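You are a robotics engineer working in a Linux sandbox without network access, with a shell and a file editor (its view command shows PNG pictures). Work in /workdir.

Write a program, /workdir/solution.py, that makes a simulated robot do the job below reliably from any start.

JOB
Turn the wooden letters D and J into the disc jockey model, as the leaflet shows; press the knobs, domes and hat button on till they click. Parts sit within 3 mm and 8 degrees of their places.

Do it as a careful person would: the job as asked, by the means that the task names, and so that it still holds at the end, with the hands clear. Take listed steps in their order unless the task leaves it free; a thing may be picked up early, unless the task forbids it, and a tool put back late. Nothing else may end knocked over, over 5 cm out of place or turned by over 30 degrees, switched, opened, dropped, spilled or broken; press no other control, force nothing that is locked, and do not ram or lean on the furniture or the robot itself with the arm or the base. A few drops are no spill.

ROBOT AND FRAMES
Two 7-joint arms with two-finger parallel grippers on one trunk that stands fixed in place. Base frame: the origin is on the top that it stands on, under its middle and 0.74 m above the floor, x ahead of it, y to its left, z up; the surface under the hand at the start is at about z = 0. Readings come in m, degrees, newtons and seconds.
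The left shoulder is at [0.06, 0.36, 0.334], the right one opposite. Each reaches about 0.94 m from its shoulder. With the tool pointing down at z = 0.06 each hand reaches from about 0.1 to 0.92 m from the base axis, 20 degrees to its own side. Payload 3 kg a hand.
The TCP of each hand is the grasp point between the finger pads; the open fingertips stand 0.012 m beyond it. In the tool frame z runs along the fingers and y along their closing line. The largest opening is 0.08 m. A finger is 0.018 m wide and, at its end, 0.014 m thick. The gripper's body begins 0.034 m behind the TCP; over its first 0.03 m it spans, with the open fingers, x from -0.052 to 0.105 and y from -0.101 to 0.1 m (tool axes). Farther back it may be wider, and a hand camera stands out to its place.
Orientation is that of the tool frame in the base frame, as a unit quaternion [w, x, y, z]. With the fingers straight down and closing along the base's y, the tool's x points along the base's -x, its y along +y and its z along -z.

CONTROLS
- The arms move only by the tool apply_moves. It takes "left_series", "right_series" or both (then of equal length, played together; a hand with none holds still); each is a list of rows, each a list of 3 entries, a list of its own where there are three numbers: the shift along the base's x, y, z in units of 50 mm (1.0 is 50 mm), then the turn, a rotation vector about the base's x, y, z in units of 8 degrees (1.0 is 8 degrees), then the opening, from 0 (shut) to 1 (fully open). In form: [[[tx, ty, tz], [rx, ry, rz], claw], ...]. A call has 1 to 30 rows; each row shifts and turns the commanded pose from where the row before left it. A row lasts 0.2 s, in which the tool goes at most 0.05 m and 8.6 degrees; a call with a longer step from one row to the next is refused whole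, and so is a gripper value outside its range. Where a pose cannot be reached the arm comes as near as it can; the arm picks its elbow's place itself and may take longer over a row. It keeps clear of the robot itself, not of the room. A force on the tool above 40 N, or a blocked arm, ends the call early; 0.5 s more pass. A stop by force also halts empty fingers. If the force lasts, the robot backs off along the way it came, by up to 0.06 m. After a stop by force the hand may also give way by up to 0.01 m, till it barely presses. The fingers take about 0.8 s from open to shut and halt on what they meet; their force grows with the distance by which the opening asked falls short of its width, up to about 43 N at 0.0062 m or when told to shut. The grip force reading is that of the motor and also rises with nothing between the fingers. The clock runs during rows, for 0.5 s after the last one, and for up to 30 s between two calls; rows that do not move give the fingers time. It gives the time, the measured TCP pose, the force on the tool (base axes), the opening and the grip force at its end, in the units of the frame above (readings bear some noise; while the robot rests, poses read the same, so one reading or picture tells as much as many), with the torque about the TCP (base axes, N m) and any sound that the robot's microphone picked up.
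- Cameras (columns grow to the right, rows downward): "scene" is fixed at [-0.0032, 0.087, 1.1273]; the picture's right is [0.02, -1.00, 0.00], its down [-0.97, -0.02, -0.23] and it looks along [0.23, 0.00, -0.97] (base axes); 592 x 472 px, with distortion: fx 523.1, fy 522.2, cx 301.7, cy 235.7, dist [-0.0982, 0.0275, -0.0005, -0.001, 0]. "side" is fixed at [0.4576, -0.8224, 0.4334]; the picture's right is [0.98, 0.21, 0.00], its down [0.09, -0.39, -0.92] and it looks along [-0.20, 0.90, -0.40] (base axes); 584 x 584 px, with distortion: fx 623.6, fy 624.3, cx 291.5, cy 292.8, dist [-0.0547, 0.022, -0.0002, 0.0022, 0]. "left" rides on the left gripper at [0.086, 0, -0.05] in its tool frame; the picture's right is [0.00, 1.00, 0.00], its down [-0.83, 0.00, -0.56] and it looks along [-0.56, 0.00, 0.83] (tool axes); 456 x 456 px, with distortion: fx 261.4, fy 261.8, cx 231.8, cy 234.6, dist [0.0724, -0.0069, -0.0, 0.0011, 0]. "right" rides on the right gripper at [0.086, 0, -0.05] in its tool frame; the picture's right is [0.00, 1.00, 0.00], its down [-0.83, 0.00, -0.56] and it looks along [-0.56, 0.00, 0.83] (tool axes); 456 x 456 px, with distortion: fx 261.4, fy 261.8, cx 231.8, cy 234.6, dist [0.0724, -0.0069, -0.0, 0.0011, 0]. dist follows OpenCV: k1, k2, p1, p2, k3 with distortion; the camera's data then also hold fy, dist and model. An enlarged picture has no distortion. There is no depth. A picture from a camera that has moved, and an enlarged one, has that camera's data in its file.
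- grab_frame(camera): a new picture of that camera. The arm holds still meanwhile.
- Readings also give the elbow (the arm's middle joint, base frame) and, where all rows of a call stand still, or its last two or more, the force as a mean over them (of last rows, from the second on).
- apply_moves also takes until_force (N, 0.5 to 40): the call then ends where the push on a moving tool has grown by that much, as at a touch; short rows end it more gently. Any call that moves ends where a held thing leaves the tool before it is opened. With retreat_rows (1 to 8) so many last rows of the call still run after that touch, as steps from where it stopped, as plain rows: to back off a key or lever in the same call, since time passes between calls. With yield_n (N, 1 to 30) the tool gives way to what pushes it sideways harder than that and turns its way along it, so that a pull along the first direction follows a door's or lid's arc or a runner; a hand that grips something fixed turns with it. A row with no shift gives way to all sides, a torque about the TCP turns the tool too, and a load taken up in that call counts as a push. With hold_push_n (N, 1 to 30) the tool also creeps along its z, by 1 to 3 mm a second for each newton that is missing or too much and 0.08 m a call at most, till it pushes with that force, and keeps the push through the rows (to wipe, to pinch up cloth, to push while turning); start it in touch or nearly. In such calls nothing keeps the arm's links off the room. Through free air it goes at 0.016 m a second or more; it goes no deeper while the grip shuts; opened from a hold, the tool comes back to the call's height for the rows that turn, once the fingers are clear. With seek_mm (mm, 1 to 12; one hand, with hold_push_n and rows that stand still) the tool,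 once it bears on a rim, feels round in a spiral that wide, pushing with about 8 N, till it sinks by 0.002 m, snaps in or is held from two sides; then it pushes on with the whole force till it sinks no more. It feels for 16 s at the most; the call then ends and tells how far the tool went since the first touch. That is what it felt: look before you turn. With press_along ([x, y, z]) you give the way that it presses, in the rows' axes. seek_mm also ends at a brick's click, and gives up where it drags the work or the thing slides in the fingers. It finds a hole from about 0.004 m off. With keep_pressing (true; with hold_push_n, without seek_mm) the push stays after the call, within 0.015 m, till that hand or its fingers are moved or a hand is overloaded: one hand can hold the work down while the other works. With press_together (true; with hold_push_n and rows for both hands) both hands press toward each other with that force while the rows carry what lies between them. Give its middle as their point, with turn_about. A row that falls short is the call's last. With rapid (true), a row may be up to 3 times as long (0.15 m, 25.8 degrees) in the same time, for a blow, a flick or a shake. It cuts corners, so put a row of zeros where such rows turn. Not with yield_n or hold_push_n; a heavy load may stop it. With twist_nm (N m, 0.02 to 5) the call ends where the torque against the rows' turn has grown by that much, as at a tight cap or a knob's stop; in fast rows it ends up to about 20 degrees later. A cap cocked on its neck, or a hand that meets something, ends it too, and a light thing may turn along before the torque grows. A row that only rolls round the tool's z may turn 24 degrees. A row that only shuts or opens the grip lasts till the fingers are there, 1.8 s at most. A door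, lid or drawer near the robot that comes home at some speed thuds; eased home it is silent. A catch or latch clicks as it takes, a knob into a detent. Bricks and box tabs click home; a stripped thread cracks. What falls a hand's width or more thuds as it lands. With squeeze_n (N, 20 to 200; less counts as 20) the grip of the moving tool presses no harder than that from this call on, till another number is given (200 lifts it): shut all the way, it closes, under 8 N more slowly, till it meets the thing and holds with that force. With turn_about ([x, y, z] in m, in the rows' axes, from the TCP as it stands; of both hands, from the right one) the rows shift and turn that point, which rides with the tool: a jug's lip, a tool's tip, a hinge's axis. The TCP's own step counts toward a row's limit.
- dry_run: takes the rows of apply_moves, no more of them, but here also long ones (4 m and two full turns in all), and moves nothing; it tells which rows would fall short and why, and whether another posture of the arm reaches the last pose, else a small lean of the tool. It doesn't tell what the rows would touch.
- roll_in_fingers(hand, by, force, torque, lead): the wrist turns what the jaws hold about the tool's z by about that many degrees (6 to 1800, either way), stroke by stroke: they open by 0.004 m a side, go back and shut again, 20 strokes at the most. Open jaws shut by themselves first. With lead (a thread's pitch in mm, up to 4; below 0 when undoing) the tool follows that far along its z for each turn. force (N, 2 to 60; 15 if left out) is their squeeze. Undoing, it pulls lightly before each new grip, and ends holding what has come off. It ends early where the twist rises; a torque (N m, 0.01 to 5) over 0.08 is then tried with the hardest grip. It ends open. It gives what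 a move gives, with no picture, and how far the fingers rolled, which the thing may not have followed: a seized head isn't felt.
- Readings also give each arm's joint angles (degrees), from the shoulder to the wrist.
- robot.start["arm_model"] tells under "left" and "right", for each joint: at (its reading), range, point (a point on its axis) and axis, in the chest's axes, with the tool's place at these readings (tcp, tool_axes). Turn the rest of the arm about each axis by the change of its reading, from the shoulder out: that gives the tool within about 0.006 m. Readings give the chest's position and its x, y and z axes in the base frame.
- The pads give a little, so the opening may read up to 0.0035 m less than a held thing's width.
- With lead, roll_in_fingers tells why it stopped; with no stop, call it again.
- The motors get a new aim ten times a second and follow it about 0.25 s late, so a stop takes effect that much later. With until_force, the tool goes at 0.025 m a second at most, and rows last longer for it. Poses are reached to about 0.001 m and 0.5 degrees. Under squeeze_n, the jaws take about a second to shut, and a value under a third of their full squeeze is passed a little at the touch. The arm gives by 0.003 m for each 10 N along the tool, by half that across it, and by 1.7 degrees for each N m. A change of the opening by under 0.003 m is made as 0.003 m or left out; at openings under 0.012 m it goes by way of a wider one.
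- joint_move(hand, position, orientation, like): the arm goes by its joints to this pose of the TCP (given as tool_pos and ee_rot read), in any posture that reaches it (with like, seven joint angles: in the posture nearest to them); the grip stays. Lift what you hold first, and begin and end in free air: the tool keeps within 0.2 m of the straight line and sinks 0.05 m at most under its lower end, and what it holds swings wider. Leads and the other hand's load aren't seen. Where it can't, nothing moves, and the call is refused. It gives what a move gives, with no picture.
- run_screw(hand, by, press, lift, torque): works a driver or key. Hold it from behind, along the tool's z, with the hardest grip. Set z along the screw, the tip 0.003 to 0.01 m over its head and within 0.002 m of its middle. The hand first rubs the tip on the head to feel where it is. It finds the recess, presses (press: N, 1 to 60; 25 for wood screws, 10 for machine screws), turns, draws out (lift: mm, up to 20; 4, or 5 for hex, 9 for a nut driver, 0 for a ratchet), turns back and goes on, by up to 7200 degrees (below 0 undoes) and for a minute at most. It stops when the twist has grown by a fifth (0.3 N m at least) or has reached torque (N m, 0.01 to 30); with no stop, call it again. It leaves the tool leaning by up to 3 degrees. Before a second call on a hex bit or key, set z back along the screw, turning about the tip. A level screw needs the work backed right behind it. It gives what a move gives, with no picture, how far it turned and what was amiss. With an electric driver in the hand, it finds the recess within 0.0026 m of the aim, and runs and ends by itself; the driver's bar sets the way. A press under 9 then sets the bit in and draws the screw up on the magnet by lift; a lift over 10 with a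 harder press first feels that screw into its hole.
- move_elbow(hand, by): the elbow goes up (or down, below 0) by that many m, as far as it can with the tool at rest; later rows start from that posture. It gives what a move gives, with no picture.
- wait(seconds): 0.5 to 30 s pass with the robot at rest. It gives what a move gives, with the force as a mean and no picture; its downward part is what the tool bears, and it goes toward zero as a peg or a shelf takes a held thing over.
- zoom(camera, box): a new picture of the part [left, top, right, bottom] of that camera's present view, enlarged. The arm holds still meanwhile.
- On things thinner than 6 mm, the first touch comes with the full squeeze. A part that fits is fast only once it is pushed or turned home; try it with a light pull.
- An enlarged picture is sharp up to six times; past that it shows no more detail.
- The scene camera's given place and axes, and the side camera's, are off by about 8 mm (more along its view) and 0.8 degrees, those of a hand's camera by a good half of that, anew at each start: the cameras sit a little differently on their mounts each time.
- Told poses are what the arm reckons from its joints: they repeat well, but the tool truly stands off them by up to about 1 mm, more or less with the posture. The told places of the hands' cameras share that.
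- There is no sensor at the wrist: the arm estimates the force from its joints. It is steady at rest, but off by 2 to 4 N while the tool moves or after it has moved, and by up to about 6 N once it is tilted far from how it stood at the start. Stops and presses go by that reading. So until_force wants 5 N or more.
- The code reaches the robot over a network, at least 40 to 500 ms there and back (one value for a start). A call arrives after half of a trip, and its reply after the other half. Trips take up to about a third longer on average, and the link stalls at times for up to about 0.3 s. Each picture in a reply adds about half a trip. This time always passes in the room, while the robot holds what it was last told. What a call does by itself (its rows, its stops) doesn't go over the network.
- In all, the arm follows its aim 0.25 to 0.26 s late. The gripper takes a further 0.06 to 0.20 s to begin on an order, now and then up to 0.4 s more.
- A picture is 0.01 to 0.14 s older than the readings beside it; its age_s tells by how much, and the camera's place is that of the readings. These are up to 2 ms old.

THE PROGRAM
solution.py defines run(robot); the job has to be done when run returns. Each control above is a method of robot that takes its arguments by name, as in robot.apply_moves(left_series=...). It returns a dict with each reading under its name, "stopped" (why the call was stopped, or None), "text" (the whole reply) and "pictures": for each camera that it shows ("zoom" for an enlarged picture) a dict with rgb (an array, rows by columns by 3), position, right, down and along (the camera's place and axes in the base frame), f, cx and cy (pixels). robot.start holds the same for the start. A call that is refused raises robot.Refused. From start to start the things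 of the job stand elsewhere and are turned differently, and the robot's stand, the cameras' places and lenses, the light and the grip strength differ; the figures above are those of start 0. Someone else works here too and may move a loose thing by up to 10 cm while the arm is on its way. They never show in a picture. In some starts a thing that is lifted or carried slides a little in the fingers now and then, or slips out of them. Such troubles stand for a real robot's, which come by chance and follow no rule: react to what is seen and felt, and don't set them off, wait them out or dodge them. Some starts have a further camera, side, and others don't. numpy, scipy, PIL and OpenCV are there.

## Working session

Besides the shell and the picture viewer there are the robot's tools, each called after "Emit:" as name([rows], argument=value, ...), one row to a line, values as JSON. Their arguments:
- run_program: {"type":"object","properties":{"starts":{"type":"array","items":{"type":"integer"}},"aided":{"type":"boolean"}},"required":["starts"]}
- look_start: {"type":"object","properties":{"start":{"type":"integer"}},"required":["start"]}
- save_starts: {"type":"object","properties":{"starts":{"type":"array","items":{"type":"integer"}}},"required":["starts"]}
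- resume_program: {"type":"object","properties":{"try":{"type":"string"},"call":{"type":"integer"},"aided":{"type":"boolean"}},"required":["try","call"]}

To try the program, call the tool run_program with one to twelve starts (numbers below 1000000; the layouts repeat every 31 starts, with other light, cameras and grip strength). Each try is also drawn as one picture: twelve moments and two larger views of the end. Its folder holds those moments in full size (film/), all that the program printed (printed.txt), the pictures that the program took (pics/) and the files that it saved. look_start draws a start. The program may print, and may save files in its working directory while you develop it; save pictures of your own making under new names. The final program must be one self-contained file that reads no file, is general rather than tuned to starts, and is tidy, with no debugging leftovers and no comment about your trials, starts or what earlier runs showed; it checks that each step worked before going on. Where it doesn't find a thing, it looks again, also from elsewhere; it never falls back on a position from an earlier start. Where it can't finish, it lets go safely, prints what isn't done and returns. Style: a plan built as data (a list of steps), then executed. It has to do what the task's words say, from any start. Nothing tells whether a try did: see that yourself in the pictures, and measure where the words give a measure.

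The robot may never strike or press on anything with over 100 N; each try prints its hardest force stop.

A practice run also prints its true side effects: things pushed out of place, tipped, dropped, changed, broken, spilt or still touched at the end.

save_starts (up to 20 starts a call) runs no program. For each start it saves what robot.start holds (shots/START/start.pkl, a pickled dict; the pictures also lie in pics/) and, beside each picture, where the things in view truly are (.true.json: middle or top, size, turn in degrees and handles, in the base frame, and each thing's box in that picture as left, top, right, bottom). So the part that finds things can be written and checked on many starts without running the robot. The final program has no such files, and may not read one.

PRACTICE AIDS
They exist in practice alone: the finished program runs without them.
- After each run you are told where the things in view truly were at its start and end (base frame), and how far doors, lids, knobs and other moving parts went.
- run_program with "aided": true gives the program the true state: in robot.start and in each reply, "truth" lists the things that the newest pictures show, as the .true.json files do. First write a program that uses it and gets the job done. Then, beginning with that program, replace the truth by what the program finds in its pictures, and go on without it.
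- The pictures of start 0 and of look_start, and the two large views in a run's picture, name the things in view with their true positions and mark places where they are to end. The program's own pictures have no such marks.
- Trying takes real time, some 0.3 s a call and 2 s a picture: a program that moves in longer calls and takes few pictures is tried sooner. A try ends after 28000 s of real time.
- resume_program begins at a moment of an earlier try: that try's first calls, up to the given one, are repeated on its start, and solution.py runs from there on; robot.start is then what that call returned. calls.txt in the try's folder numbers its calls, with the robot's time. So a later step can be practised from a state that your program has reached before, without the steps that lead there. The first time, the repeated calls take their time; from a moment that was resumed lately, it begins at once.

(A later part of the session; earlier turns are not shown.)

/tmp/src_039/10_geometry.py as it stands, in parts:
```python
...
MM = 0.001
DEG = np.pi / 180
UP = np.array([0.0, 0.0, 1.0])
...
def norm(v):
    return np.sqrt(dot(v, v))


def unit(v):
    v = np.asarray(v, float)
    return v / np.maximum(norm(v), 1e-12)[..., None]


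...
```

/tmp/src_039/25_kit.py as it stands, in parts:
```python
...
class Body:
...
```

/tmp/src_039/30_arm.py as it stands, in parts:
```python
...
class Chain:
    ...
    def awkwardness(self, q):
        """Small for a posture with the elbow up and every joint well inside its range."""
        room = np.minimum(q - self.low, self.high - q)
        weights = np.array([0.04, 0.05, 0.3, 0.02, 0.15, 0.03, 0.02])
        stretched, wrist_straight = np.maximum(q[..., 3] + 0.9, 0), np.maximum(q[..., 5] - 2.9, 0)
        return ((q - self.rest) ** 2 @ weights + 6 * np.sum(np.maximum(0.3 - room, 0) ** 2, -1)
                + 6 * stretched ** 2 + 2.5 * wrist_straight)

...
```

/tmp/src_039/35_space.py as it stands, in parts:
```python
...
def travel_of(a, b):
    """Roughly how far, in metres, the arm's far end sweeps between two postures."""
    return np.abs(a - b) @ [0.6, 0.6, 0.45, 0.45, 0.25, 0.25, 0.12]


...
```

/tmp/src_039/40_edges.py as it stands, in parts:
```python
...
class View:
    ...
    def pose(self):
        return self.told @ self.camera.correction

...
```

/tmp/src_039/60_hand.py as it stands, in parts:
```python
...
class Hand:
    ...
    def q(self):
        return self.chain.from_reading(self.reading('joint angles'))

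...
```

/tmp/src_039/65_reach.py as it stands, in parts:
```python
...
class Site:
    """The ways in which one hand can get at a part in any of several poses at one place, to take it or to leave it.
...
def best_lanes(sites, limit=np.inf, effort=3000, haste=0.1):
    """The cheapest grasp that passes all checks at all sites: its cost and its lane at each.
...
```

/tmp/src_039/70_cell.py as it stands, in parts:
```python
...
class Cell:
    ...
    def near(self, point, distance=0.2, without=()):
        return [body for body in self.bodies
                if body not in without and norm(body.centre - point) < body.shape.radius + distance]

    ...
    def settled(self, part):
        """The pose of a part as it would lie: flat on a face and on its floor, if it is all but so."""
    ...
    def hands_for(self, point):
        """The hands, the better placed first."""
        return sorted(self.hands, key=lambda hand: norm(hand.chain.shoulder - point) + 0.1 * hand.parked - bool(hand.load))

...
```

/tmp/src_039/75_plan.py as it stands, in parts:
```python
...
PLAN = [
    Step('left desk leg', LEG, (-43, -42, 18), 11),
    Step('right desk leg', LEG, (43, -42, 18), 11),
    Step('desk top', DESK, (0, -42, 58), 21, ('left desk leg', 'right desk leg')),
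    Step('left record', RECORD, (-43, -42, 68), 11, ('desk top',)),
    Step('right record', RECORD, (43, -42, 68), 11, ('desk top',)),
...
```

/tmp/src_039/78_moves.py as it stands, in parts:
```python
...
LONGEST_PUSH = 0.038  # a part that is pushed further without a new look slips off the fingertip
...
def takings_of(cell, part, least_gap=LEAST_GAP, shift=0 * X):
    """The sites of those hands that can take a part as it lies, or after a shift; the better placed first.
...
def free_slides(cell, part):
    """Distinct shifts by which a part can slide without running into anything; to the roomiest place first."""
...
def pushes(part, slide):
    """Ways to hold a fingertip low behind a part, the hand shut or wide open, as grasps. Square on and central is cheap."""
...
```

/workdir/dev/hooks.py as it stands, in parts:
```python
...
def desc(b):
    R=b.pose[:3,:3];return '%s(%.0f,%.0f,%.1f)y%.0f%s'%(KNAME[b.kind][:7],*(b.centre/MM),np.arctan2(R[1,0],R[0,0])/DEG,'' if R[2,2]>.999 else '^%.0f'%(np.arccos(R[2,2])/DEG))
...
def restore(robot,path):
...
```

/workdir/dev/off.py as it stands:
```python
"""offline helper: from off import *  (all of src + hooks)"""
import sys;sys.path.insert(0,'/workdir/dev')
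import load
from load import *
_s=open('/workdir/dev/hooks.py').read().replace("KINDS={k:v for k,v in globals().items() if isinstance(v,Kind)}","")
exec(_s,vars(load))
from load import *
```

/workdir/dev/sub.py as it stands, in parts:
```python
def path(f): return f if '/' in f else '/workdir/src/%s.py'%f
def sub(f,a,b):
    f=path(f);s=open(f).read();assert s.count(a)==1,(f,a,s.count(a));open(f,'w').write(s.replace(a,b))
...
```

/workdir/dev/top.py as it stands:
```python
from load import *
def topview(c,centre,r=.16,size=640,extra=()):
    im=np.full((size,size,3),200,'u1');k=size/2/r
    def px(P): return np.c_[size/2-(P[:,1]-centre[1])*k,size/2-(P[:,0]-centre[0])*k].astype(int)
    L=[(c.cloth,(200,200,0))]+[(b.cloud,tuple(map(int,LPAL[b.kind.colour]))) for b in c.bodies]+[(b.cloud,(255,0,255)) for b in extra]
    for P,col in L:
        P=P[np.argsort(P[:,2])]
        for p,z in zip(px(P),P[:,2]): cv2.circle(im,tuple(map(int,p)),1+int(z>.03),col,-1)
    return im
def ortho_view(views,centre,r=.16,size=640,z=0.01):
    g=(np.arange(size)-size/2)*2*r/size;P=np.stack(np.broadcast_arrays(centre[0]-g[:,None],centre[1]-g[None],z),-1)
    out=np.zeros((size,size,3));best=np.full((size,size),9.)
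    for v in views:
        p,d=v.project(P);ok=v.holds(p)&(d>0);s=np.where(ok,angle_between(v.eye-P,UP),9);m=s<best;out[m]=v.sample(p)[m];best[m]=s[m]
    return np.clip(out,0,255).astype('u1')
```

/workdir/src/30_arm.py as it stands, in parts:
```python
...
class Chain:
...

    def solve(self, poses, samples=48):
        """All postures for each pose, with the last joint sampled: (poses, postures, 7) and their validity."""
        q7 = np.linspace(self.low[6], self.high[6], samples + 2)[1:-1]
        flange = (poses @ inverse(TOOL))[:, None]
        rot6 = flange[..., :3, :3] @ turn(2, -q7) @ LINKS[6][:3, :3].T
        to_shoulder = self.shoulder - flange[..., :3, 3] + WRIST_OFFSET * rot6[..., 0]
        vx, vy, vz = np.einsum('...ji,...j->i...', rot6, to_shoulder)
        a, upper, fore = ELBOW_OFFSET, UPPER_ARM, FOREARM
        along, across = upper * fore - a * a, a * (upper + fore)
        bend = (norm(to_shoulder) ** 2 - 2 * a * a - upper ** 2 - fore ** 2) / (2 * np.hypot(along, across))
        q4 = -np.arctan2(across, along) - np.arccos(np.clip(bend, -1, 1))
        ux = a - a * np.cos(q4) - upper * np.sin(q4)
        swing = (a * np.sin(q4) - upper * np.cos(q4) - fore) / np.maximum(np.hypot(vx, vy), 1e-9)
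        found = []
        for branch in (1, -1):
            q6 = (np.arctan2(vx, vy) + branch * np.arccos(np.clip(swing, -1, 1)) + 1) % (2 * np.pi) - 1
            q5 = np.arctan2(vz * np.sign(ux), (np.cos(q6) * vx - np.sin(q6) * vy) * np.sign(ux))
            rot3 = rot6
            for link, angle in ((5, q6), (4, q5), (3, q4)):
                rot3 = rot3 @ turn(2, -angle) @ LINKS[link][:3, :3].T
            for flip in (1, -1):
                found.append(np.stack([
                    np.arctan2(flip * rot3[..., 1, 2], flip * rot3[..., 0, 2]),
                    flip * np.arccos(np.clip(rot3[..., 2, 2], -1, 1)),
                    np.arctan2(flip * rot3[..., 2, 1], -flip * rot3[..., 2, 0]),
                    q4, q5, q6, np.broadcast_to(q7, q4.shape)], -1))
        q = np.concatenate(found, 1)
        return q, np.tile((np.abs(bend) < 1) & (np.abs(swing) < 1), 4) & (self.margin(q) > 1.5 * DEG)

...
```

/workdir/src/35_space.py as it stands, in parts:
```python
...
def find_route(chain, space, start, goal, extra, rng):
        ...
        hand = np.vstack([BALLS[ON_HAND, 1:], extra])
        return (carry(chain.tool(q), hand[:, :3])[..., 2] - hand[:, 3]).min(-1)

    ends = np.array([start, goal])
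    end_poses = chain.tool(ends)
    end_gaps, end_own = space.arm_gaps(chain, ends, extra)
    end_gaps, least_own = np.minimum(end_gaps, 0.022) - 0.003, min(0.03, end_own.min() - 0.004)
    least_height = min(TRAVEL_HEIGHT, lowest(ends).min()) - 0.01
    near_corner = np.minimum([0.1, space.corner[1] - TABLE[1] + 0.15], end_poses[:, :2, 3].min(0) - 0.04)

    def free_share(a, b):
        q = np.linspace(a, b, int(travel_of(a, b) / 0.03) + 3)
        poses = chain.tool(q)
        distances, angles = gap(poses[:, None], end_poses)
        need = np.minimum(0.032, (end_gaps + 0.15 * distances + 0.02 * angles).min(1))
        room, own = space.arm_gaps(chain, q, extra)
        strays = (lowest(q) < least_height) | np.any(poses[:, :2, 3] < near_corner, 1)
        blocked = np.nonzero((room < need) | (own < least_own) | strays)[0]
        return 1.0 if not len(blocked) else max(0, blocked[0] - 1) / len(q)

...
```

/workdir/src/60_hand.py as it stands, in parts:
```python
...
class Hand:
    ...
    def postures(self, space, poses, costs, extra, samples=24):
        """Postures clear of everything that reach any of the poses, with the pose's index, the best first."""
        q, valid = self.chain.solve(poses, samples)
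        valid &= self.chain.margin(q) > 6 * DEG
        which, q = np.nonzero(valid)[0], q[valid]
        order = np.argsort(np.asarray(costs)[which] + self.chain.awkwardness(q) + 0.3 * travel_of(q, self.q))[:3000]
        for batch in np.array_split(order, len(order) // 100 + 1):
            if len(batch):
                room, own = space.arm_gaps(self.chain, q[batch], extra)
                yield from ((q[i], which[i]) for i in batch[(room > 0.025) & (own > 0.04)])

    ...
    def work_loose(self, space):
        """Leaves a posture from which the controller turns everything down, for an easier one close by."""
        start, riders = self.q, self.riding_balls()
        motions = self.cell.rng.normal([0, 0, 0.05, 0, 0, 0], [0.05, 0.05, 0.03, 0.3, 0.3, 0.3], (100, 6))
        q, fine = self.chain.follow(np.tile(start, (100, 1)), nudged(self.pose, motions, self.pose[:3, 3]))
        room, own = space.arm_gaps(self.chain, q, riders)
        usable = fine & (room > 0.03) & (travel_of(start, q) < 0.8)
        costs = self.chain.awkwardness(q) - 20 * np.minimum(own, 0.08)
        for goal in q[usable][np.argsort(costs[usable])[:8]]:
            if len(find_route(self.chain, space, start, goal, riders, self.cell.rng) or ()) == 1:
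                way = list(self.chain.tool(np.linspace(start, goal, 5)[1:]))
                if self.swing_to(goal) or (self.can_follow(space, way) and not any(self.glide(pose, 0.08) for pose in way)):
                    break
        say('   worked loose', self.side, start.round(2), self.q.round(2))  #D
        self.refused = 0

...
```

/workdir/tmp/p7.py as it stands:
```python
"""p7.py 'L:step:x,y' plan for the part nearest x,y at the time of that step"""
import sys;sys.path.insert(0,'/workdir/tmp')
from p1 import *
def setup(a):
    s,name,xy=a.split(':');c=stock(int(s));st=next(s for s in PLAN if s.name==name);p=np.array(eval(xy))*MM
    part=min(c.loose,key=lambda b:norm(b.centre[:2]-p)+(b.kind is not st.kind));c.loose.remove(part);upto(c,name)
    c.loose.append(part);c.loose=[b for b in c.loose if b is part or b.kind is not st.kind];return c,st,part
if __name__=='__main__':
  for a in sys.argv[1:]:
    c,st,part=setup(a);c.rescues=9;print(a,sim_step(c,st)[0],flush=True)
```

```bash
cd /workdir; cp -r src /tmp/src_039b 2>/dev/null; cat dev/sub.py; cat tmp/s1.py; cat > /tmp/ed.py <<'E'
from sub import *
sub('30_arm','''    def solve(self, poses, samples=48):''','''    def unsteadiness(self, q):
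        """By what angle the elbow is too far round from its highest place for a joint move to end with it there."""
        links = self.links(q)
        elbow, wrist = (links[..., i, :3, 3] - self.shoulder for i in (4, 5))
        plane, upright_plane = np.cross(wrist, elbow), np.cross(wrist, UP)
        swivel = np.arctan2(norm(np.cross(plane, upright_plane)), np.sum(plane * upright_plane, -1))
        return swivel - np.interp(wrist[..., 2], (0.2, 0.28), (80, 40)) * DEG

    def solve(self, poses, samples=48):''')
sub('35_space','''    near_corner = np.minimum(''','''    most_unsteady = max(0, chain.unsteadiness(ends).max() + 5 * DEG)
    near_corner = np.minimum(''')
sub('35_space','''        blocked = np.nonzero((room < need) | (own < least_own) | strays)[0]''','''        blocked = np.nonzero((room < need) | (own < least_own) | strays | (chain.unsteadiness(q) > most_unsteady))[0]''')
sub('60_hand','''        which, q = np.nonzero(valid)[0], q[valid]
        order = np.argsort(np.asarray(costs)[which] + self.chain.awkwardness(q) + 0.3 * travel_of(q, self.q))[:3000]
        for batch in np.array_split(order, len(order) // 100 + 1):
            if len(batch):
''','''        which, q = np.nonzero(valid)[0], q[valid]
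        order = np.argsort(np.asarray(costs)[which] + self.chain.awkwardness(q) + 0.3 * travel_of(q, self.q))[:3000]
        for batch in np.array_split(order, len(order) // 100 + 1):
            batch = batch[self.chain.unsteadiness(q[batch]) < 0]
            if len(batch):
''')
sub('60_hand','''        usable = fine & (room > 0.03) & (travel_of(start, q) < 0.8)''','''        usable = fine & (room > 0.03) & (travel_of(start, q) < 0.8)''')
E
PYTHONPATH=dev python /tmp/ed.py
```

```text
def path(f): return f if '/' in f else '/workdir/src/%s.py'%f
def sub(f,a,b):
    f=path(f);s=open(f).read();assert s.count(a)==1,(f,a,s.count(a));open(f,'w').write(s.replace(a,b))
def between_(f,a,b,new):
    f=path(f);s=open(f).read();i=s.index(a);j=s.index(b,i) if b else len(s);open(f,'w').write(s[:i]+new+s[j:])
"""route success with the present margins: teleporting stub robot"""
import sys;sys.path.insert(0,'/workdir/tmp')
from p1 import *
class Stub:
    class Refused(Exception): pass
    def __init__(s,c): s.c=c;s.n=0;s.refuse=0
    def joint_move(s,hand,position,orientation,like):
        if s.refuse: s.refuse-=1;raise s.Refused('stub')
        s.n+=1
        return {'text':'','stopped':None,hand+'_tool_pos':position,hand+'_ee_rot':orientation,hand+'_joint angles':like}
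    def dry_run(s,**k): return {'text':'every row is in reach'}
    def apply_moves(s,**k): return {'text':'','stopped':None}
import load
fr=load.find_route;stat=[]
def find_route(*a):
    t=time.time();r=fr(*a);stat.append((r is not None,time.time()-t,len(r or ())));return r
load.find_route=find_route
os.chdir('/tmp')
for run in sys.argv[1:]:
  for cp in (7,12,15):
    try: c=restore(None,f'/workdir/runs/{run}/cp_s{cp}.pkl')
    except FileNotFoundError: continue
    c.robot=Stub(c);stat.clear();t0=time.time();res=[]
    for h in c.hands: h.trail=[]
    st=c.next_step.__func__ and PLAN[cp+1]
    m=plan_fetch(c,st,[b for b in c.loose if b.kind is st.kind]);h=m.hand
    try:
        h.enter(m.lanes[0]);res.append('in')
        q=follow_ways(h.chain,c.space(h),h.q[None],[[*m.lanes[0].ways[0][::-1],m.lanes[0].pose,*m.lanes[0].ways[1]]],0)[0][0][0];h.swing_to(q)
        c.loose.remove(m.part);h.load=h.gripped=Body(m.part.kind,inverse(m.lanes[0].grasp));h.load_width=0
        h.enter(m.lanes[1]);res.append('over')
    except NoWay as e: res.append(str(e))
    views=[]
    for k in range(3):
        hh=c.go_look(c.model[-1].cloud,views,without=[c.model[-1]]);res.append(hh and hh.side)
        if hh: views.append(types.SimpleNamespace(eye=carry(hh.pose,CAMERA_MOUNT[:3,3])))
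    q0=h.q;h.refused=5;c.robot.refuse=2;h.work_loose(c.space(h))
    print(run,cp,res,'routes',[(int(a),round(b,1),n) for a,b,n in stat],'%.0fs'%(time.time()-t0),flush=True)
```

```bash
cd /workdir; cat src/78_moves.py
```

```text
# ----------------------------------------------------------------------------
# Planning the moves of a part
# ----------------------------------------------------------------------------

EASY = 1.3        # a move that costs less is taken without looking for a better one
STOP_COST = 2.0   # of putting a part down and taking it again
HASTY = 0.6       # a search with so much haste takes about the first way that it finds
TIP_COST = 0.7    # of letting it drop the last bit into its rest
YAWS = frame(turn(2, np.arange(12) * 30 * DEG))
HOVER = 0.007
LONGEST_PUSH = 0.038  # a part that is pushed further without a new look slips off the fingertip


@dataclass
class Target:
    """Poses at one place, any of which will do for a part, each with the cost of what remains from there."""
    poses: np.ndarray
    costs: np.ndarray
    final: bool = False


@dataclass
class Move:
    cost: float = np.inf
    hand: Hand = None
    part: Body = None
    lanes: list = None  # where it is taken and where it is left
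    target: Target = None


def cheapest(moves):
    return min(moves, key=lambda move: move.cost, default=Move())


def takings_of(cell, part, least_gap=LEAST_GAP, shift=0 * X):
    """The sites of those hands that can take a part as it lies, or after a shift; the better placed first.

    A part on a holder is taken over its socket, since it binds on the peg if it is lifted by one end.
    """
    poses = shifted(cell.settled(part), shift) @ part.kind.symmetries
    grasps = grasps_of(part.kind, 6 * MM) if cell.on_holder(part) and least_gap > 0 else grasps_of(part.kind)
    sites = (Site(hand, part, poses, grasps, False, least_gap) for hand in cell.hands_for(part.centre))
    return [site for site in sites if best_lanes([site], haste=HASTY)[1]]


def leaving(taking, target):
    """The site at which a part, taken at another, is left at a target."""
    return Site(taking.hand, taking.part, target.poses, taking.grasps, True, LEAST_GAP, taking.barred + target.costs)


def plan_move(takings, target, limit=np.inf):
    """The best way to bring a part to a target in one grasp, if it costs less than a limit."""
    best = Move()
    for taking in takings:
        if best.cost > target.costs.min() + EASY:
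            cost, lanes = best_lanes([taking, leaving(taking, target)], min(best.cost, limit))
            best = cheapest([best, Move(cost, taking.hand, taking.part, lanes, target)])
    return best


def resting_poses(spot, rest):
    return shifted(YAWS @ rest, spot + 0.3 * MM * UP)


def stopover(cell, part, spot, rest, target):
    """A rest on a spot as a target, in those turns from which one more grasp leads to the next target; or None."""
    costs = np.full(len(YAWS), np.inf)
    for hand in cell.hands_for(spot):
        taking = Site(hand, part, resting_poses(spot, rest), grasps_of(part.kind), False)
        sites = [taking, leaving(taking, target)]
        while (found := best_lanes(sites, costs.min() + 1.5, 300, HASTY))[1]:
            index = taking.parts.index(found[1][0].part)
            costs[index], taking.costs[:, index] = min(costs[index], found[0]), np.inf
    usable, releases = np.isfinite(costs), [rest, *part.kind.tipped(rest)]
    if usable.any():
        return Target(np.concatenate([resting_poses(spot, release)[usable] for release in releases]),
                      np.concatenate([costs[usable] + STOP_COST + TIP_COST * (release is not rest) for release in releases]))


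def plan_way(cell, takings, goal, direct=True):
    """The first move of the cheapest way to a goal, with up to two stops on the table."""
    part, best, targets = takings[0].part, plan_move(takings, goal) if direct else Move(), [goal]
    rests = [rest for rest in part.kind.rests if rest[2, 2] > -0.5]
    for count in (1, 2):
        stops = []
        for target, spot, rest in itertools.product(targets, cell.free_spots(part), rests):
            if best.cost > count * (STOP_COST + 2 * EASY):
                if stop := stopover(cell, part, spot, rest, target):
                    stops.append(stop)
                    best = cheapest([best, plan_move(takings, stop, best.cost)])
        targets = sorted(stops, key=lambda stop: stop.costs.min())[:1]
    return best


def final_target(cell, step):
    poses = step.body(cell.model[0]).pose @ step.kind.symmetries
    return Target(poses, np.zeros(len(poses)), final=True)


def choose_move(cell, step, parts, least_gap):
    """The move that brings a step on, with any of some parts."""
    goal, options = final_target(cell, step), [takings for part in parts if (takings := takings_of(cell, part, least_gap))]
    move = cheapest(plan_move(takings, goal, EASY + STOP_COST * (1 + cell.stops[step])) for takings in options)
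    return move if move.lanes else cheapest(plan_way(cell, takings, goal) for takings in options)


def last_step_for(part):
    return next(step for step in PLAN[::-1] if step.kind is part.kind)


def plan_aside(cell, part):
    """A move that puts a part on a free spot until its turn comes."""
    takings = takings_of(cell, part)
    return plan_way(cell, takings, final_target(cell, last_step_for(part)), direct=False) if takings else Move()


def gets_hemmed_in(cell, part):
    """Whether a part would be out of reach behind the model by the time that it is needed."""
    earlier = PLAN[:PLAN.index(last_step_for(part))]
    if norm(part.centre - cell.model[0].centre) > 0.25 or len(earlier) < 2:
        return False
    with cell.supposing(cell.model[:1] + [step.body(cell.model[0]) for step in earlier],
                        [other for other in cell.loose if last_step_for(other) not in earlier]):
        return not takings_of(cell, part)


def blockers(cell, step, parts):
    """The other loose parts that bar the best move for a step."""
    with cell.supposing(cell.model, parts):
        lanes = choose_move(cell, step, parts, LEAST_GAP).lanes or []
    places = [(place, lane.width + SLACK) for lane in lanes for way in lane.ways
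              for start, end in zip([lane.pose, *way], way) for place in (start, *stations(start, end, 0.018))]
    return [other for other in cell.loose if other not in parts
            and any(np.isinf(tightness(hand_distances(other.cloud, *place), LEAST_GAP)) for place in places)]


def lane_to(hand, target):
    """The lane along which a hand can leave its load at a target, or None."""
    grasp = Grasps.single(inverse(hand.load.pose), hand.load_width)
    for least_gap in (LEAST_GAP, -1 * MM):
        lanes = best_lanes([Site(hand, hand.load, target.poses, grasp, True, least_gap, target.costs)])[1]
        if lanes:
            return lanes[0]


def lane_aside(hand):
    """A lane that leaves the load on a free spot: on a face if that can be, else as it hangs from the fingers."""
    hanging = hand.load.moved(frame(TOOL_DOWN))
    lowest = min(hanging.cloud[:, 2].min(), -FINGER_BOXES[0, 1, 2] - 2 * MM)
    rests = [] if hand.load_in_doubt else [rest for rest in hand.load.kind.rests if rest[2, 2] > -0.5]
    for rest in rests + [shifted(hanging.pose, -lowest * UP)]:
        for spot in hand.cell.free_spots(hand.load, 4):
            if lane := lane_to(hand, Target(resting_poses(spot, rest), np.zeros(len(YAWS)))):
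                return lane
    raise NoWay('there is no room to put the part down')


def touches(part, point, others):
    """Ways to hold the shut fingertips just over a point on a part, to come down clear of other bodies; as grasps."""
    tips, found = FINGER_BOXES[0, 1] * np.array([(1, 1, 1), (1, -1, 1), (-1, 1, 1), (-1, -1, 1)]), []
    around = np.vstack([body.cloud for body in others])
    for group, angles in enumerate(itertools.product(range(0, 360, 15), range(-45, 46, 15), (-12, 0, 12))):
        yaw, lean, roll = np.array(angles) * DEG
        rot = part.pose[:3, :3] @ turn(2, yaw) @ TOOL_DOWN @ turn(1, lean) @ turn(0, roll)
        pose = frame(rot, point - rot @ tips[tips @ rot[2] < (tips @ rot[2]).min() + 0.1 * MM].mean(0))
        cost = 1.5 * abs(lean) + 5 * abs(roll) + tightness(hand_distances(around, shifted(pose, -MM * UP), 0), LEAST_GAP)
        if np.isfinite(cost) and min(hand_distances(part.cloud, pose, 0)) > -3 * MM:
            found.append((inverse(part.pose) @ shifted(pose, HOVER * UP), 0.0, cost, group))
    return found and Grasps(*map(np.array, zip(*found)))


def plan_press(cell, part):
    """A way to press on the top of a part, over its socket. The toy's arms are pressed off the side of the neck."""
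    axis = np.outer(np.arange(0, 0.07, 0.1 * MM), Z)
    top = carry(part.pose, axis[part.shape.depth(axis) < 0][-1])
    if part.step.binds:
        top += 2 * MM * np.sign(part.step.seat[0]) * part.pose[:3, 0]
    grasps, best = touches(part, top, cell.near(top, without=[part])), Move()
    for hand in cell.hands_for(part.centre) if grasps else ():
        cost, lanes = best_lanes([Site(hand, part, part.pose[None], grasps, False)], best.cost - 0.3)
        best = cheapest([best, Move(cost, hand, part, lanes)])
    return best


def free_slides(cell, part):
    """Distinct shifts by which a part can slide without running into anything; to the roomiest place first."""
    points, slides = part.cloud[spread_out(part.cloud, 80)], []
    others = cell.near(part.centre, without=[part])
    cloth = cKDTree(np.vstack([cell.cloth, UP]))
    tall = np.vstack([cell.cloth] + [body.cloud for body in others])
    tall = cKDTree(np.vstack([tall[tall[:, 2] > 0.03], UP])[:, :2])

    def off_feet(shifts):
        return np.min([norm((part.centre + shifts - hand.chain.shoulder)[:, :2]) for hand in cell.hands], 0) - 0.15

    for direction in turn(2, np.arange(24) * 15 * DEG) @ X:
        shifts = np.outer(np.arange(0, 0.121, 0.005), direction)
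        swept = points + shifts[:, None]
        gaps = np.array([cloth.query(swept)[0].min(1)]
                        + [body.shape.depth(carry(inverse(body.pose), swept)).min(1) for body in others])
        free = np.all(gaps > np.minimum(gaps[:, :1], 2 * MM) - 1 * MM, 0) & cell.on_table(part.centre + shifts, 0.05)
        free &= off_feet(shifts) > min(off_feet(shifts)[0], 0.06) - 2 * MM
        slides += list(shifts[np.logical_and.accumulate(free)][4::3])
    slides = np.reshape(slides, (-1, 3))
    merits = np.minimum(tall.query((part.centre + slides)[:, :2])[0], off_feet(slides)).clip(max=0.12) - 0.3 * norm(slides)
    merits += cell.rng.normal(0, 0.05 * cell.whim, len(slides))
    while np.isfinite(merits).any():
        best = slides[merits.argmax()]
        merits[norm(slides - best) < 0.35 * norm(best)] = -np.inf
        yield best


def last_passage(points, boxes, way):
    """How far points have to go along a way until the last has left some boxes, and which point that is."""
    times = (boxes[:, :, None] - points) / np.where(np.abs(way) < 1e-6, 1e-6, way)
    entries, exits = times.min(1).max(-1), times.max(1).min(-1)
    exits = np.where(entries < exits, exits, -np.inf).max(0)
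    return exits.max(), exits.argmax()


def pushes(part, slide):
    """Ways to hold a fingertip low behind a part, the hand shut or wide open, as grasps. Square on and central is cheap."""
    way, points, found = unit(slide), part.cloud[spread_out(part.cloud, 200)], []
    middle = np.r_[carry(part.pose, part.kind.middle)[:2], points[:, 2].min()]
    pair, finger = FINGER_BOXES.copy(), FINGER_BOXES + MAX_OPENING / 2 * Y
    pair[:, 0, 1] = -pair[:, 1, 1]
    pushers = [(0, pair, 0)] + [(MAX_OPENING, np.sort(finger * [1, side, 1], 1), side * roll * DEG)
                                for side in (1, -1) for roll in (0, 15)]
    ways = itertools.product(np.arange(24) * 15 * DEG, np.arange(-45, 46, 15) * DEG, pushers)
    for group, (yaw, lean, (opening, boxes, roll)) in enumerate(ways):
        rot = turn(2, np.arctan2(way[1], way[0]) + yaw) @ TOOL_DOWN @ turn(1, lean) @ turn(0, roll)
        tip = box_corners(boxes[:1]) @ rot.T
        tip = tip[tip[:, 2] < tip[:, 2].min() + 0.1 * MM].mean(0)
        for aside, height in itertools.product((0, 0.01, -0.01), (2.5 * MM, 8.5 * MM)):
            place = middle + aside * np.cross(UP, way) + height * UP - tip
            (clear, _), (firm, contact) = (last_passage((points - place) @ rot, boxes + [[-margin], [margin]], way @ rot)
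                                           for margin in (3 * MM, -2 * MM))
            if firm > max(clear - 0.4 * norm(slide), -1):
                cost = (abs(np.sin(2 * yaw)) + 60 * abs(aside) + 50 * height + 0.5 * bool(opening) + 20 * (clear - firm)
                        + 2 * abs(roll) + 60 * max(0, points[contact, 2] - middle[2] - 0.02))
                found.append((inverse(part.pose) @ frame(rot, place - clear * way), opening - SLACK, cost, group))
    return Grasps(*map(np.array, zip(*found)))


def plan_slide(cell, part, slide):
    """The best way to push a part by a given shift."""
    lying = Body(part.kind, cell.settled(part))
    grasps, best = pushes(lying, slide), Move()
    for hand in cell.hands_for(part.centre):
        cost, lanes = best_lanes([Site(hand, part, lying.pose[None], grasps, False, slide=slide)], best.cost - 0.5, 800, 0.2)
        best = cheapest([best, Move(cost, hand, part, lanes)])
    return best


def plan_nudge(cell, part):
    """A push over the first stretch of a way to where a part can be taken; failing that, of any free way."""
    def slides():
        others = []
        for slide in itertools.islice(free_slides(cell, part), 24):
            if takings_of(cell, part, shift=slide):
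                yield slide
            else:
                others.append(slide)
        yield from others

    tried = []
    for slide in () if cell.on_holder(part) else slides():
        if all(angle_between(slide, other) > 5 * DEG for other in tried):
            tried.append(slide)
            if (move := plan_slide(cell, part, unit(slide) * min(norm(slide) + 3 * MM, LONGEST_PUSH))).lanes:
                return move
    return Move()


def plan_rescue(cell, step):
    """A move that brings out a part of a later step which the growing model would hem in, if there is one."""
    for part in cell.loose:
        if part.kind is not step.kind and part not in cell.vetted and cell.rescues < 6:
            cell.vetted.append(part)
            if gets_hemmed_in(cell, part):
                cell.rescues += 1
                move = plan_aside(cell, part)
                move = move if move.lanes else plan_nudge(cell, part)
                if move.lanes:
                    return move


def plan_fetch(cell, step, parts):
    """The move for one of some parts; failing that, one that makes room for it, or one that passes by a hair."""
    move = choose_move(cell, step, parts, LEAST_GAP)
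    if not move.lanes and cell.attempts[step] % 4 < 3:
        move = cheapest(plan_aside(cell, other) for other in blockers(cell, step, parts))
        move = move if move.lanes else cheapest(plan_nudge(cell, part) for part in parts)
    move = move if move.lanes else choose_move(cell, step, parts, -1.5 * MM)
    if not move.lanes:
        cell.attempts[step] += 2
        raise Setback('there is no way to take the part')
    return move
```

```bash
cd /workdir; grep -n "raised arm" -A7 runs/039_start268/log.txt | sed -n 1,70p | cut -c1-230; cat tmp/p13.py tmp/p9.py tmp/p8.py
```

```text
233:[ 973|1821| 256|529] == raised arm 0
234-[ 973|1883| 284|529] nudge RAISED_(621,-207,8.4)y114^90 right cost 1.46 w 72 lean 0 [ 6. 22.  0.]
235-[1012|1912| 284|536]    watch [-0.18  0.62 -0.48] mm [-0.2 -0.3  0.4] deg share 0.95 last 0.95 of 174 sd [0.39 0.33 0.48]
236-[1016|1915| 284|538]    watch [-0.12  0.54 -0.66] mm [-0.3 -0.3  0.3] deg share 0.96 last 0.97 of 173 sd [0.28 0.24 0.31]
237-[1018|1917| 284|540]    watch [-0.24  0.54 -0.52] mm [-0.3 -0.2  0.3] deg share 0.96 last 1.00 of 57 sd [0.23 0.19 0.24]
238-[1021|1919| 284|541]    nudged [ 6.77 22.2   0.  ] mm [-0.1  0.   0.5] deg [-1.5  1.9  0.5] ['head pan, tilt: [10.2, 63.0]']
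239:[1025|1922| 284|543] == raised arm 1
240-[1025|1922| 284|543] review [ 0.626 -0.184  0.   ]
241-[1038|1935| 286|551]    examine RAISED_(623,-186,8.9)y122^90 views 2 share 0.94 colour 0.95 rival 0.50
242-[1056|1952| 289|559]    examine RAISED_(623,-186,8.0)y122^90 views 4 share 0.97 colour 0.93 rival 0.30
243:[1056|1985| 310|559] TROUBLE raised arm Setback('there is no way to take the part') 
244:[1056|1985| 310|559] == raised arm 4
245-[1056|1985| 310|559] review [ 0.56  -0.339  0.   ]
246:[1094|2042| 333|567] TROUBLE raised arm Setback('there is no way to take the part') 
247:[1094|2042| 333|567] == raised arm 7
248-[1094|2042| 333|567] review [ 0.439 -0.166  0.   ]
249:[1129|2067| 336|574] TROUBLE raised arm Setback('there is no way to take the part') 
250:[1129|2067| 336|574] == raised arm 10
251-[1129|2067| 336|574] review [ 0.534 -0.332  0.   ]
252:[1142|2118| 357|581] TROUBLE raised arm Setback('there is no way to take the part') 
253:[1142|2118| 357|581] == raised arm 13
254-[1142|2118| 357|581] review [ 0.453 -0.459  0.   ]
255:[1173|2163| 376|587] TROUBLE raised arm Setback('there is no way to take the part') 
256-[1173|2163| 376|587] == J head 0
257-[1173|2163| 376|587] review [ 0.363 -0.623  0.   ]
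258-[1206|2191| 378|595] take HEAD(227,-112,35.7)y24 right cost 0.18 w 20 lean 15 15 
259-[1219|2201| 378|601]    watch [-0.24 -0.37 -0.21] mm [-0.1 -0.   0.2] deg share 0.98 last 0.98 of 187 sd [0.35 0.31 0.33]
260-[1221|2203| 378|603]    watch [-0.17 -0.27 -0.31] mm [-0.  -0.   0.2] deg share 0.98 last 0.98 of 192 sd [0.25 0.22 0.23]
261-[1224|2206| 378|605]    watch [-0.12 -0.25 -0.23] mm [-0.  -0.   0.2] deg share 0.98 last 0.98 of 170 sd [0.2  0.18 0.19]
262-[1225|2208| 378|606]    miss [ 0.53 -0.72 -0.6 ] mm [0.2 0.3 0.3] deg width 20.0 force 35 [-0.5  1.1  0.7]
--
466:[1886|3362| 492|984] == raised arm 16
467:[1886|3385| 513|984] TROUBLE raised arm Setback('there is no way to take the part') 
468:[1886|3385| 513|984] == raised arm 19
469-[1886|3385| 513|984] review [0.152 0.026 0.   ]
470-[1926|3415| 514|990]    model [ 0.1   0.13 -0.34] mm [-0.   0.   0.1] deg share 0.90 of 5183
471-[1926|3416| 514|990]    verify right dome [-0.01 -0.63  1.23] mm [-1.1 -0.1 -0.4] deg views 1 share 0.93 of 117 colour 0.99 rival 0.00
472-[1926|3416| 514|990]    verify reaching arm [0.81 0.57 1.12] mm [ 4.6 -4.1 -0.8] deg views 1 share 0.95 of 96 colour 0.96 rival 0.00
473-[1926|3416| 515|990]    verify front knob [ 0.39 -0.25  0.32] mm [ 0.2 -0.  -0.6] deg views 3 share 0.93 of 223 colour 0.87 rival 0.00
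474-[1926|3416| 515|990]    verify rear knob [ 0.22 -0.1   0.36] mm [0.7 0.8 0. ] deg views 3 share 0.93 of 239 colour 0.84 rival 0.00
475-[1926|3417| 515|990]    verify right record [-0.21 -0.17 -0.7 ] mm [-0.3  0.5 -0.1] deg views 3 share 0.96 of 542 colour 0.83 rival 0.00
--
477:[1926|3418| 516|990] TROUBLE raised arm Setback('there is no way to take the part') 
478:[1926|3418| 516|990] == raised arm 22
479-[1926|3418| 516|990] review [ 0.241 -0.084  0.   ]
480-[1946|3435| 517|999]    model [-0.76 -0.62 -0.43] mm [-0. -0. -0.] deg share 0.91 of 4785
481-[1946|3436| 517|999]    verify right dome [-0.02  0.01  1.12] mm [-0.3  0.5  0.3] deg views 3 share 0.92 of 305 colour 0.98 rival 0.00
482-[1946|3436| 517|999]    verify reaching arm [ 0.91 -0.1   0.74] mm [-0.1 -3.3 -0.2] deg views 1 share 1.00 of 38 colour 0.96 rival 0.00
483-[1946|3436| 518|999]    verify front knob [0.17 0.12 0.17] mm [-0.3 -0.5  0. ] deg views 1 share 0.92 of 61 colour 0.94 rival 0.00
484-[1946|3436| 518|999]    verify rear knob [-0.04  0.19  0.52] mm [ 0.4 -0.3  0.1] deg views 1 share 0.88 of 61 colour 0.93 rival 0.00
485-[1946|3437| 518|999]    verify right record [-0.05 -0.11 -0.12] mm [-0.6 -1.1  0.7] deg views 3 share 0.93 of 483 colour 0.85 rival 0.00
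486:[1946|3460| 538|999] TROUBLE raised arm Setback('there is no way to take the part') 
487-[1946|3460| 538|999] review [ 0.322 -0.222  0.   ]
488-[1996|3503| 540|1013]    model [0.76 0.43 0.43] mm [ 0.  0. -0.] deg share 0.88 of 9340
489-[1996|3504| 541|1013]    verify right dome [ 0.43 -0.1   0.39] mm [-1.9 -4.2  0.2] deg views 2 share 0.94 of 197 colour 0.99 rival 0.00
490-[1996|3504| 541|1013]    verify left dome [-0.17  0.07  0.55] mm [ 0.9  0.4 -0.1] deg views 3 share 0.92 of 289 colour 0.99 rival 0.00
491-[1996|3504| 541|1013]    verify hat button [ 0.37 -0.51  0.34] mm [-0.6 -0.5 -0.2] deg views 3 share 0.95 of 236 colour 0.99 rival 0.00
492-[1996|3504| 541|1013]    verify reaching arm [ 0.73 -0.39  0.72] mm [-0.3 -3.9 -1.8] deg views 2 share 0.91 of 206 colour 0.86 rival 0.14
493-[1996|3505| 541|1013]    verify front knob [ 0.42 -0.36 -0.06] mm [-0.4 -0.4  0. ] deg views 3 share 0.94 of 233 colour 0.88 rival 0.00
--
497:[2004|3512| 542|1015] END ['raised arm'] rss 231
import sys;sys.path.insert(0,'/workdir/tmp')
from p1 import *
c=restore(None,f'runs/{sys.argv[1]}/cp_{sys.argv[2]}.pkl');c.cloth=heaped(c.cloth) if c.cloth[:,2].max()<.046 else c.cloth
st=next(s for s in PLAN if s.name==sys.argv[3]);c.rescues=9;c.setbacks=0
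print(sim_step(c,st)[0])
"""p9.py 'L:step:x,y' [early]: list slides"""
import sys;sys.path.insert(0,'/workdir/tmp')
from p7 import *
c,st,part=setup(sys.argv[1])
if len(sys.argv)>2: c.model=c.model[:1]
lying=Body(part.kind,c.settled(part))
for slide in itertools.islice(free_slides(c,part),20):
    g=pushes(lying,slide);t=time.time();o=[]
    for h in c.hands:
        s=Site(h,part,lying.pose[None],g,False,slide=slide);n0=np.isfinite(s.costs).sum()
        cost,l=best_lanes([s],np.inf,600,.2);o.append('%s n%d left%d hand-ok%d cost %.1f'%(h.side[0],n0,np.isfinite(s.costs).sum(),len(s.lanes),cost))
    print((slide/MM).round(),len(g.poses),o,[s.hand.side for s in takings_of(c,part,shift=slide)],'%.0fs'%(time.time()-t),flush=True)
"""p8.py RUN_DIR CP step: plan the step from a checkpoint; top view to tmp/a.png"""
import sys;sys.path.insert(0,'/workdir/tmp')
from p1 import *
from top import topview
c=restore(None,'runs/%s/cp_%s.pkl'%tuple(sys.argv[1:3]));st=next(s for s in PLAN if s.name==sys.argv[3]);c.rescues=9
P=[b for b in c.loose if b.kind is st.kind];print([desc(p) for p in P])
cv2.imwrite('tmp/a.png',topview(c,P[0].centre,.12)[...,::-1])
print(sim_step(c,st)[0])
```

View /workdir/runs/039_start268/film.png

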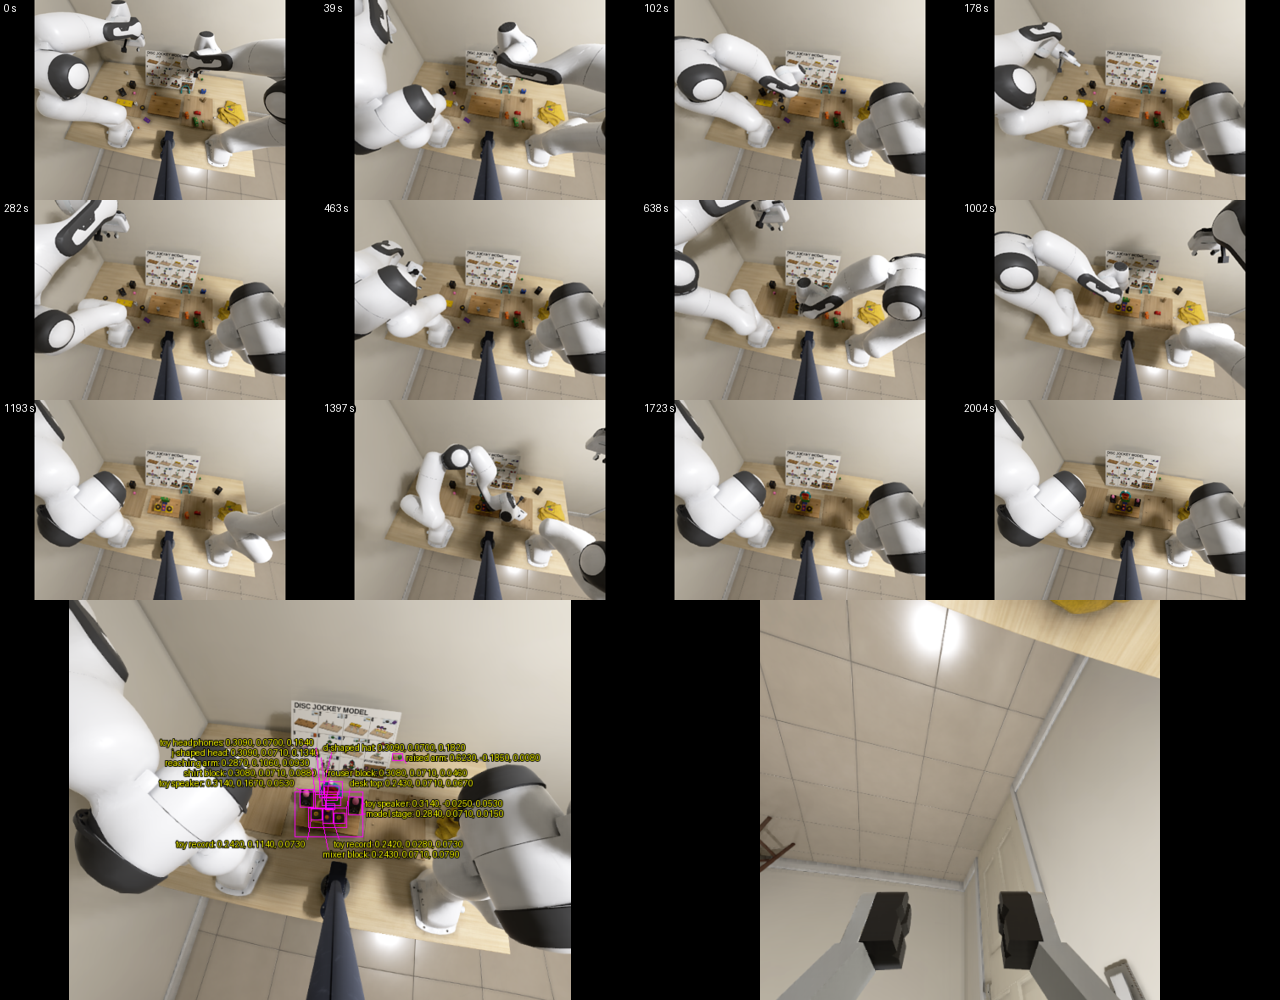

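```bash
cd /workdir; cat tmp/p1.py; cat > tmp/p15.py <<'E'
"""p15.py RUN CP step: list slides from a checkpoint"""
import sys;sys.path.insert(0,'/workdir/tmp')
from p1 import *
from top import topview
c=restore(None,'runs/%s/cp_%s.pkl'%tuple(sys.argv[1:3]));st=next(s for s in PLAN if s.name==sys.argv[3]);c.rescues=9
part=[b for b in c.loose if b.kind is st.kind][0];print(desc(part),c.corner,c.doubt,[desc(b) for b in c.near(part.centre,.3)])
cv2.imwrite('tmp/a.png',topview(c,part.centre,.15)[...,::-1])
lying=Body(part.kind,c.settled(part))
for slide in itertools.islice(free_slides(c,part),24):
    sl=unit(slide) * min(norm(slide) + 3 * MM, LONGEST_PUSH)
    g=pushes(lying,sl);t=time.time();o=[]
    for h in c.hands_for(part.centre):
        s=Site(h,part,lying.pose[None],g,False,slide=sl);n0=np.isfinite(s.costs).sum()
        cost,l=best_lanes([s],np.inf,800,.2);o.append('%s n%d left%d hand-ok%d cost %.1f'%(h.side[0],n0,np.isfinite(s.costs).sum(),len(s.lanes),cost))
    print((slide/MM).round(),len(g.poses),o,[s.hand.side for s in takings_of(c,part,shift=slide)],'%.0fs'%(time.time()-t),flush=True)
E
timeout 500 python tmp/p15.py 039_start268 s10 'raised arm'
```

```text
import sys;sys.path.insert(0,'/workdir/dev')
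from off import *
def lean(p): return np.arccos(np.clip(-p[2,2],-1,1))/DEG
def stock(s):
    cps=sorted([f for f in glob.glob('/workdir/runs/*/cp_stock.pkl') if int(f.split('start')[1].split('/')[0])%31==s]) if s<31 else sorted(glob.glob(f'/workdir/runs/*_start{s}/cp_stock.pkl'))
    for f in cps[::-1]:
        c=restore(None,f)
        if c.model:
            c.cloth=heaped(c.cloth) if c.cloth[:,2].max()<.046 else c.cloth;return c
    d=undump(sorted(glob.glob(f'/workdir/runs/*_start{s}/stock.pkl'))[-1]);c=Cell(types.SimpleNamespace(start=start(s)));c.corner=d['corner']
    c.loose,c.model,c.furniture,c.cloth=d['loose'],d['model'],d['furniture'],heaped(d['cloth']);c.doubt=.012
    return c
def show(m): return 'none' if not m.lanes else '%s %.1f w%.0f %s'%(m.hand.side[0],m.cost,m.lanes[0].width/MM,'/'.join('%.0f'%lean(l.pose) for l in m.lanes))
def toppled(b):
    ups=b.kind.rests[:,2,:3]@b.pose[:3,:3].T;up=ups[ups[:,2].argmax()];c=carry(b.pose,b.kind.middle);fl=CELL[0].floor_under(c[None])[0]
    return Body(b.kind,shifted(b.kind.standing(rot_onto(up,UP)@b.pose[:3,:3]),[c[0],c[1],fl]))
def upto(c,name):
    for st in PLAN:
        if st.name==name: return st
        P=[b for b in c.loose if b.kind is st.kind]
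        if P: c.loose.remove(P[0])
        c.model.append(st.body(c.model[0]))
def sim_step(c,st):
    t0=time.time();txt='';bad=False
    for k in range(8):
        P=[b for b in c.loose if b.kind is st.kind]
        if not P: return 'MISSING',True
        c.attempts[st]=k
        try: r=plan_rescue(c,st);m=r or plan_fetch(c,st,P)
        except Setback: txt+=' NONE '+desc(P[0]);c.loose.remove(P[0]);bad=True;break
        if r: txt+=' | RESCUE'
        c.loose.remove(m.part);sl=m.lanes[0].slide
        if sl.any():
            bad=True;txt+=' | NUDGE %s %s %s'%(desc(m.part),show(m),(sl/MM).round());c.loose.append(m.part.moved(frame(pos=sl-.003*unit(sl))));continue
        txt+=' | '+desc(m.part)+' '+show(m);bad|=m.cost>3.5 or not m.target.final
        if m.target.final: break
        c.stops[st]+=m.part.kind is st.kind
        c.loose.append(toppled(m.lanes[1].part))
    return txt.replace(KNAME[st.kind][:7],'')+' %.0fs'%(time.time()-t0),bad
if __name__=='__main__':
  for a in sys.argv[1:]:
    s=int(a);c=stock(s);T0=time.time();out=[]
    for st in PLAN:
        txt,bad=sim_step(c,st)
        if bad: out.append('  %s%s'%(st.name,txt))
        c.model.append(st.body(c.model[0]))
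    print('layout',s,'%.0fs'%(time.time()-T0));print('\n'.join(out),flush=True)
RAISED_(621,-207,8.4)y114^90 [0.676 0.768 0.   ] 0.012 ['LEAFLET(566,66,131.1)y1', 'PEG_BOA(289,-200,40.0)y0', 'STAGE(285,72,14.9)y-92', 'RAISED_(621,-207,8.4)y114^90', 'HEADPHO(461,-79,28.5)y-80^46', 'SPEAKER(499,-362,34.8)y60']
[ -0. -65.   0.] 2908 ['r n279 left0 hand-ok0 cost inf', 'l n6 left0 hand-ok0 cost inf'] [] 4s
[-25. -43.   0.] 2758 ['r n394 left0 hand-ok0 cost inf', 'l n34 left0 hand-ok0 cost inf'] [] 0s
[-46. -46.   0.] 2608 ['r n524 left0 hand-ok0 cost inf', 'l n104 left0 hand-ok0 cost inf'] [] 1s
[ -0. -35.   0.] 2908 ['r n279 left0 hand-ok0 cost inf', 'l n6 left0 hand-ok0 cost inf'] [] 0s
[-69. -40.   0.] 2920 ['r n944 left144 hand-ok0 cost inf', 'l n150 left0 hand-ok1 cost inf'] ['right', 'left'] 1s
[ -0. -20.   0.] 1660 ['r n206 left0 hand-ok0 cost inf', 'l n1 left0 hand-ok0 cost inf'] [] 0s
[-25. -25.   0.] 2608 ['r n524 left0 hand-ok0 cost inf', 'l n104 left0 hand-ok0 cost inf'] [] 1s
[ -0. -95.   0.] 2908 ['r n279 left0 hand-ok0 cost inf', 'l n6 left0 hand-ok0 cost inf'] [] 0s
[-10. -17.   0.] 1400 ['r n210 left0 hand-ok0 cost inf', 'l n24 left0 hand-ok0 cost inf'] [] 0s
[-40. -69.   0.] 2758 ['r n394 left0 hand-ok0 cost inf', 'l n34 left0 hand-ok0 cost inf'] ['right'] 0s
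[-17. -10.   0.] 1888 ['r n655 left27 hand-ok1 cost 4.2', 'l n128 left0 hand-ok1 cost inf'] [] 1s
[-34.  -9.   0.] 3266 ['r n1293 left493 hand-ok0 cost inf', 'l n226 left0 hand-ok1 cost inf'] [] 1s
[-48. -13.   0.] 3266 ['r n1293 left493 hand-ok0 cost inf', 'l n226 left0 hand-ok1 cost inf'] [] 1s
[-20.   0.   0.] 2216 ['r n1068 left313 hand-ok1 cost 3.1', 'l n221 left0 hand-ok1 cost inf'] [] 1s
[-106.  -28.    0.] 3266 ['r n1293 left493 hand-ok0 cost inf', 'l n226 left0 hand-ok1 cost inf'] ['right', 'left'] 1s
[-17.  10.   0.] 1774 ['r n932 left132 hand-ok0 cost inf', 'l n205 left0 hand-ok0 cost inf'] [] 1s
[-34.   9.   0.] 3732 ['r n1788 left988 hand-ok0 cost inf', 'l n351 left0 hand-ok1 cost inf'] [] 1s
[-65.   0.   0.] 3520 ['r n1629 left829 hand-ok0 cost inf', 'l n308 left0 hand-ok1 cost inf'] ['right'] 1s
[-10.  17.   0.] 2596 ['r n1501 left701 hand-ok0 cost inf', 'l n264 left0 hand-ok2 cost inf'] [] 1s
[ 5. 19.  0.] 2830 ['r n1582 left1532 hand-ok1 cost 1.5', 'l n315 left19 hand-ok3 cost 4.1'] [] 1s
[-78. -78.   0.] 2608 ['r n524 left0 hand-ok0 cost inf', 'l n104 left0 hand-ok0 cost inf'] ['right', 'left'] 1s
[-25.  25.   0.] 3440 ['r n1976 left1176 hand-ok0 cost inf', 'l n370 left0 hand-ok0 cost inf'] [] 1s
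[-43.  25.   0.] 3790 ['r n1973 left1173 hand-ok0 cost inf', 'l n369 left0 hand-ok1 cost inf'] [] 1s
[-9. 34.  0.] 4272 ['r n2594 left1794 hand-ok0 cost inf', 'l n436 left0 hand-ok0 cost inf'] [] 1s
```

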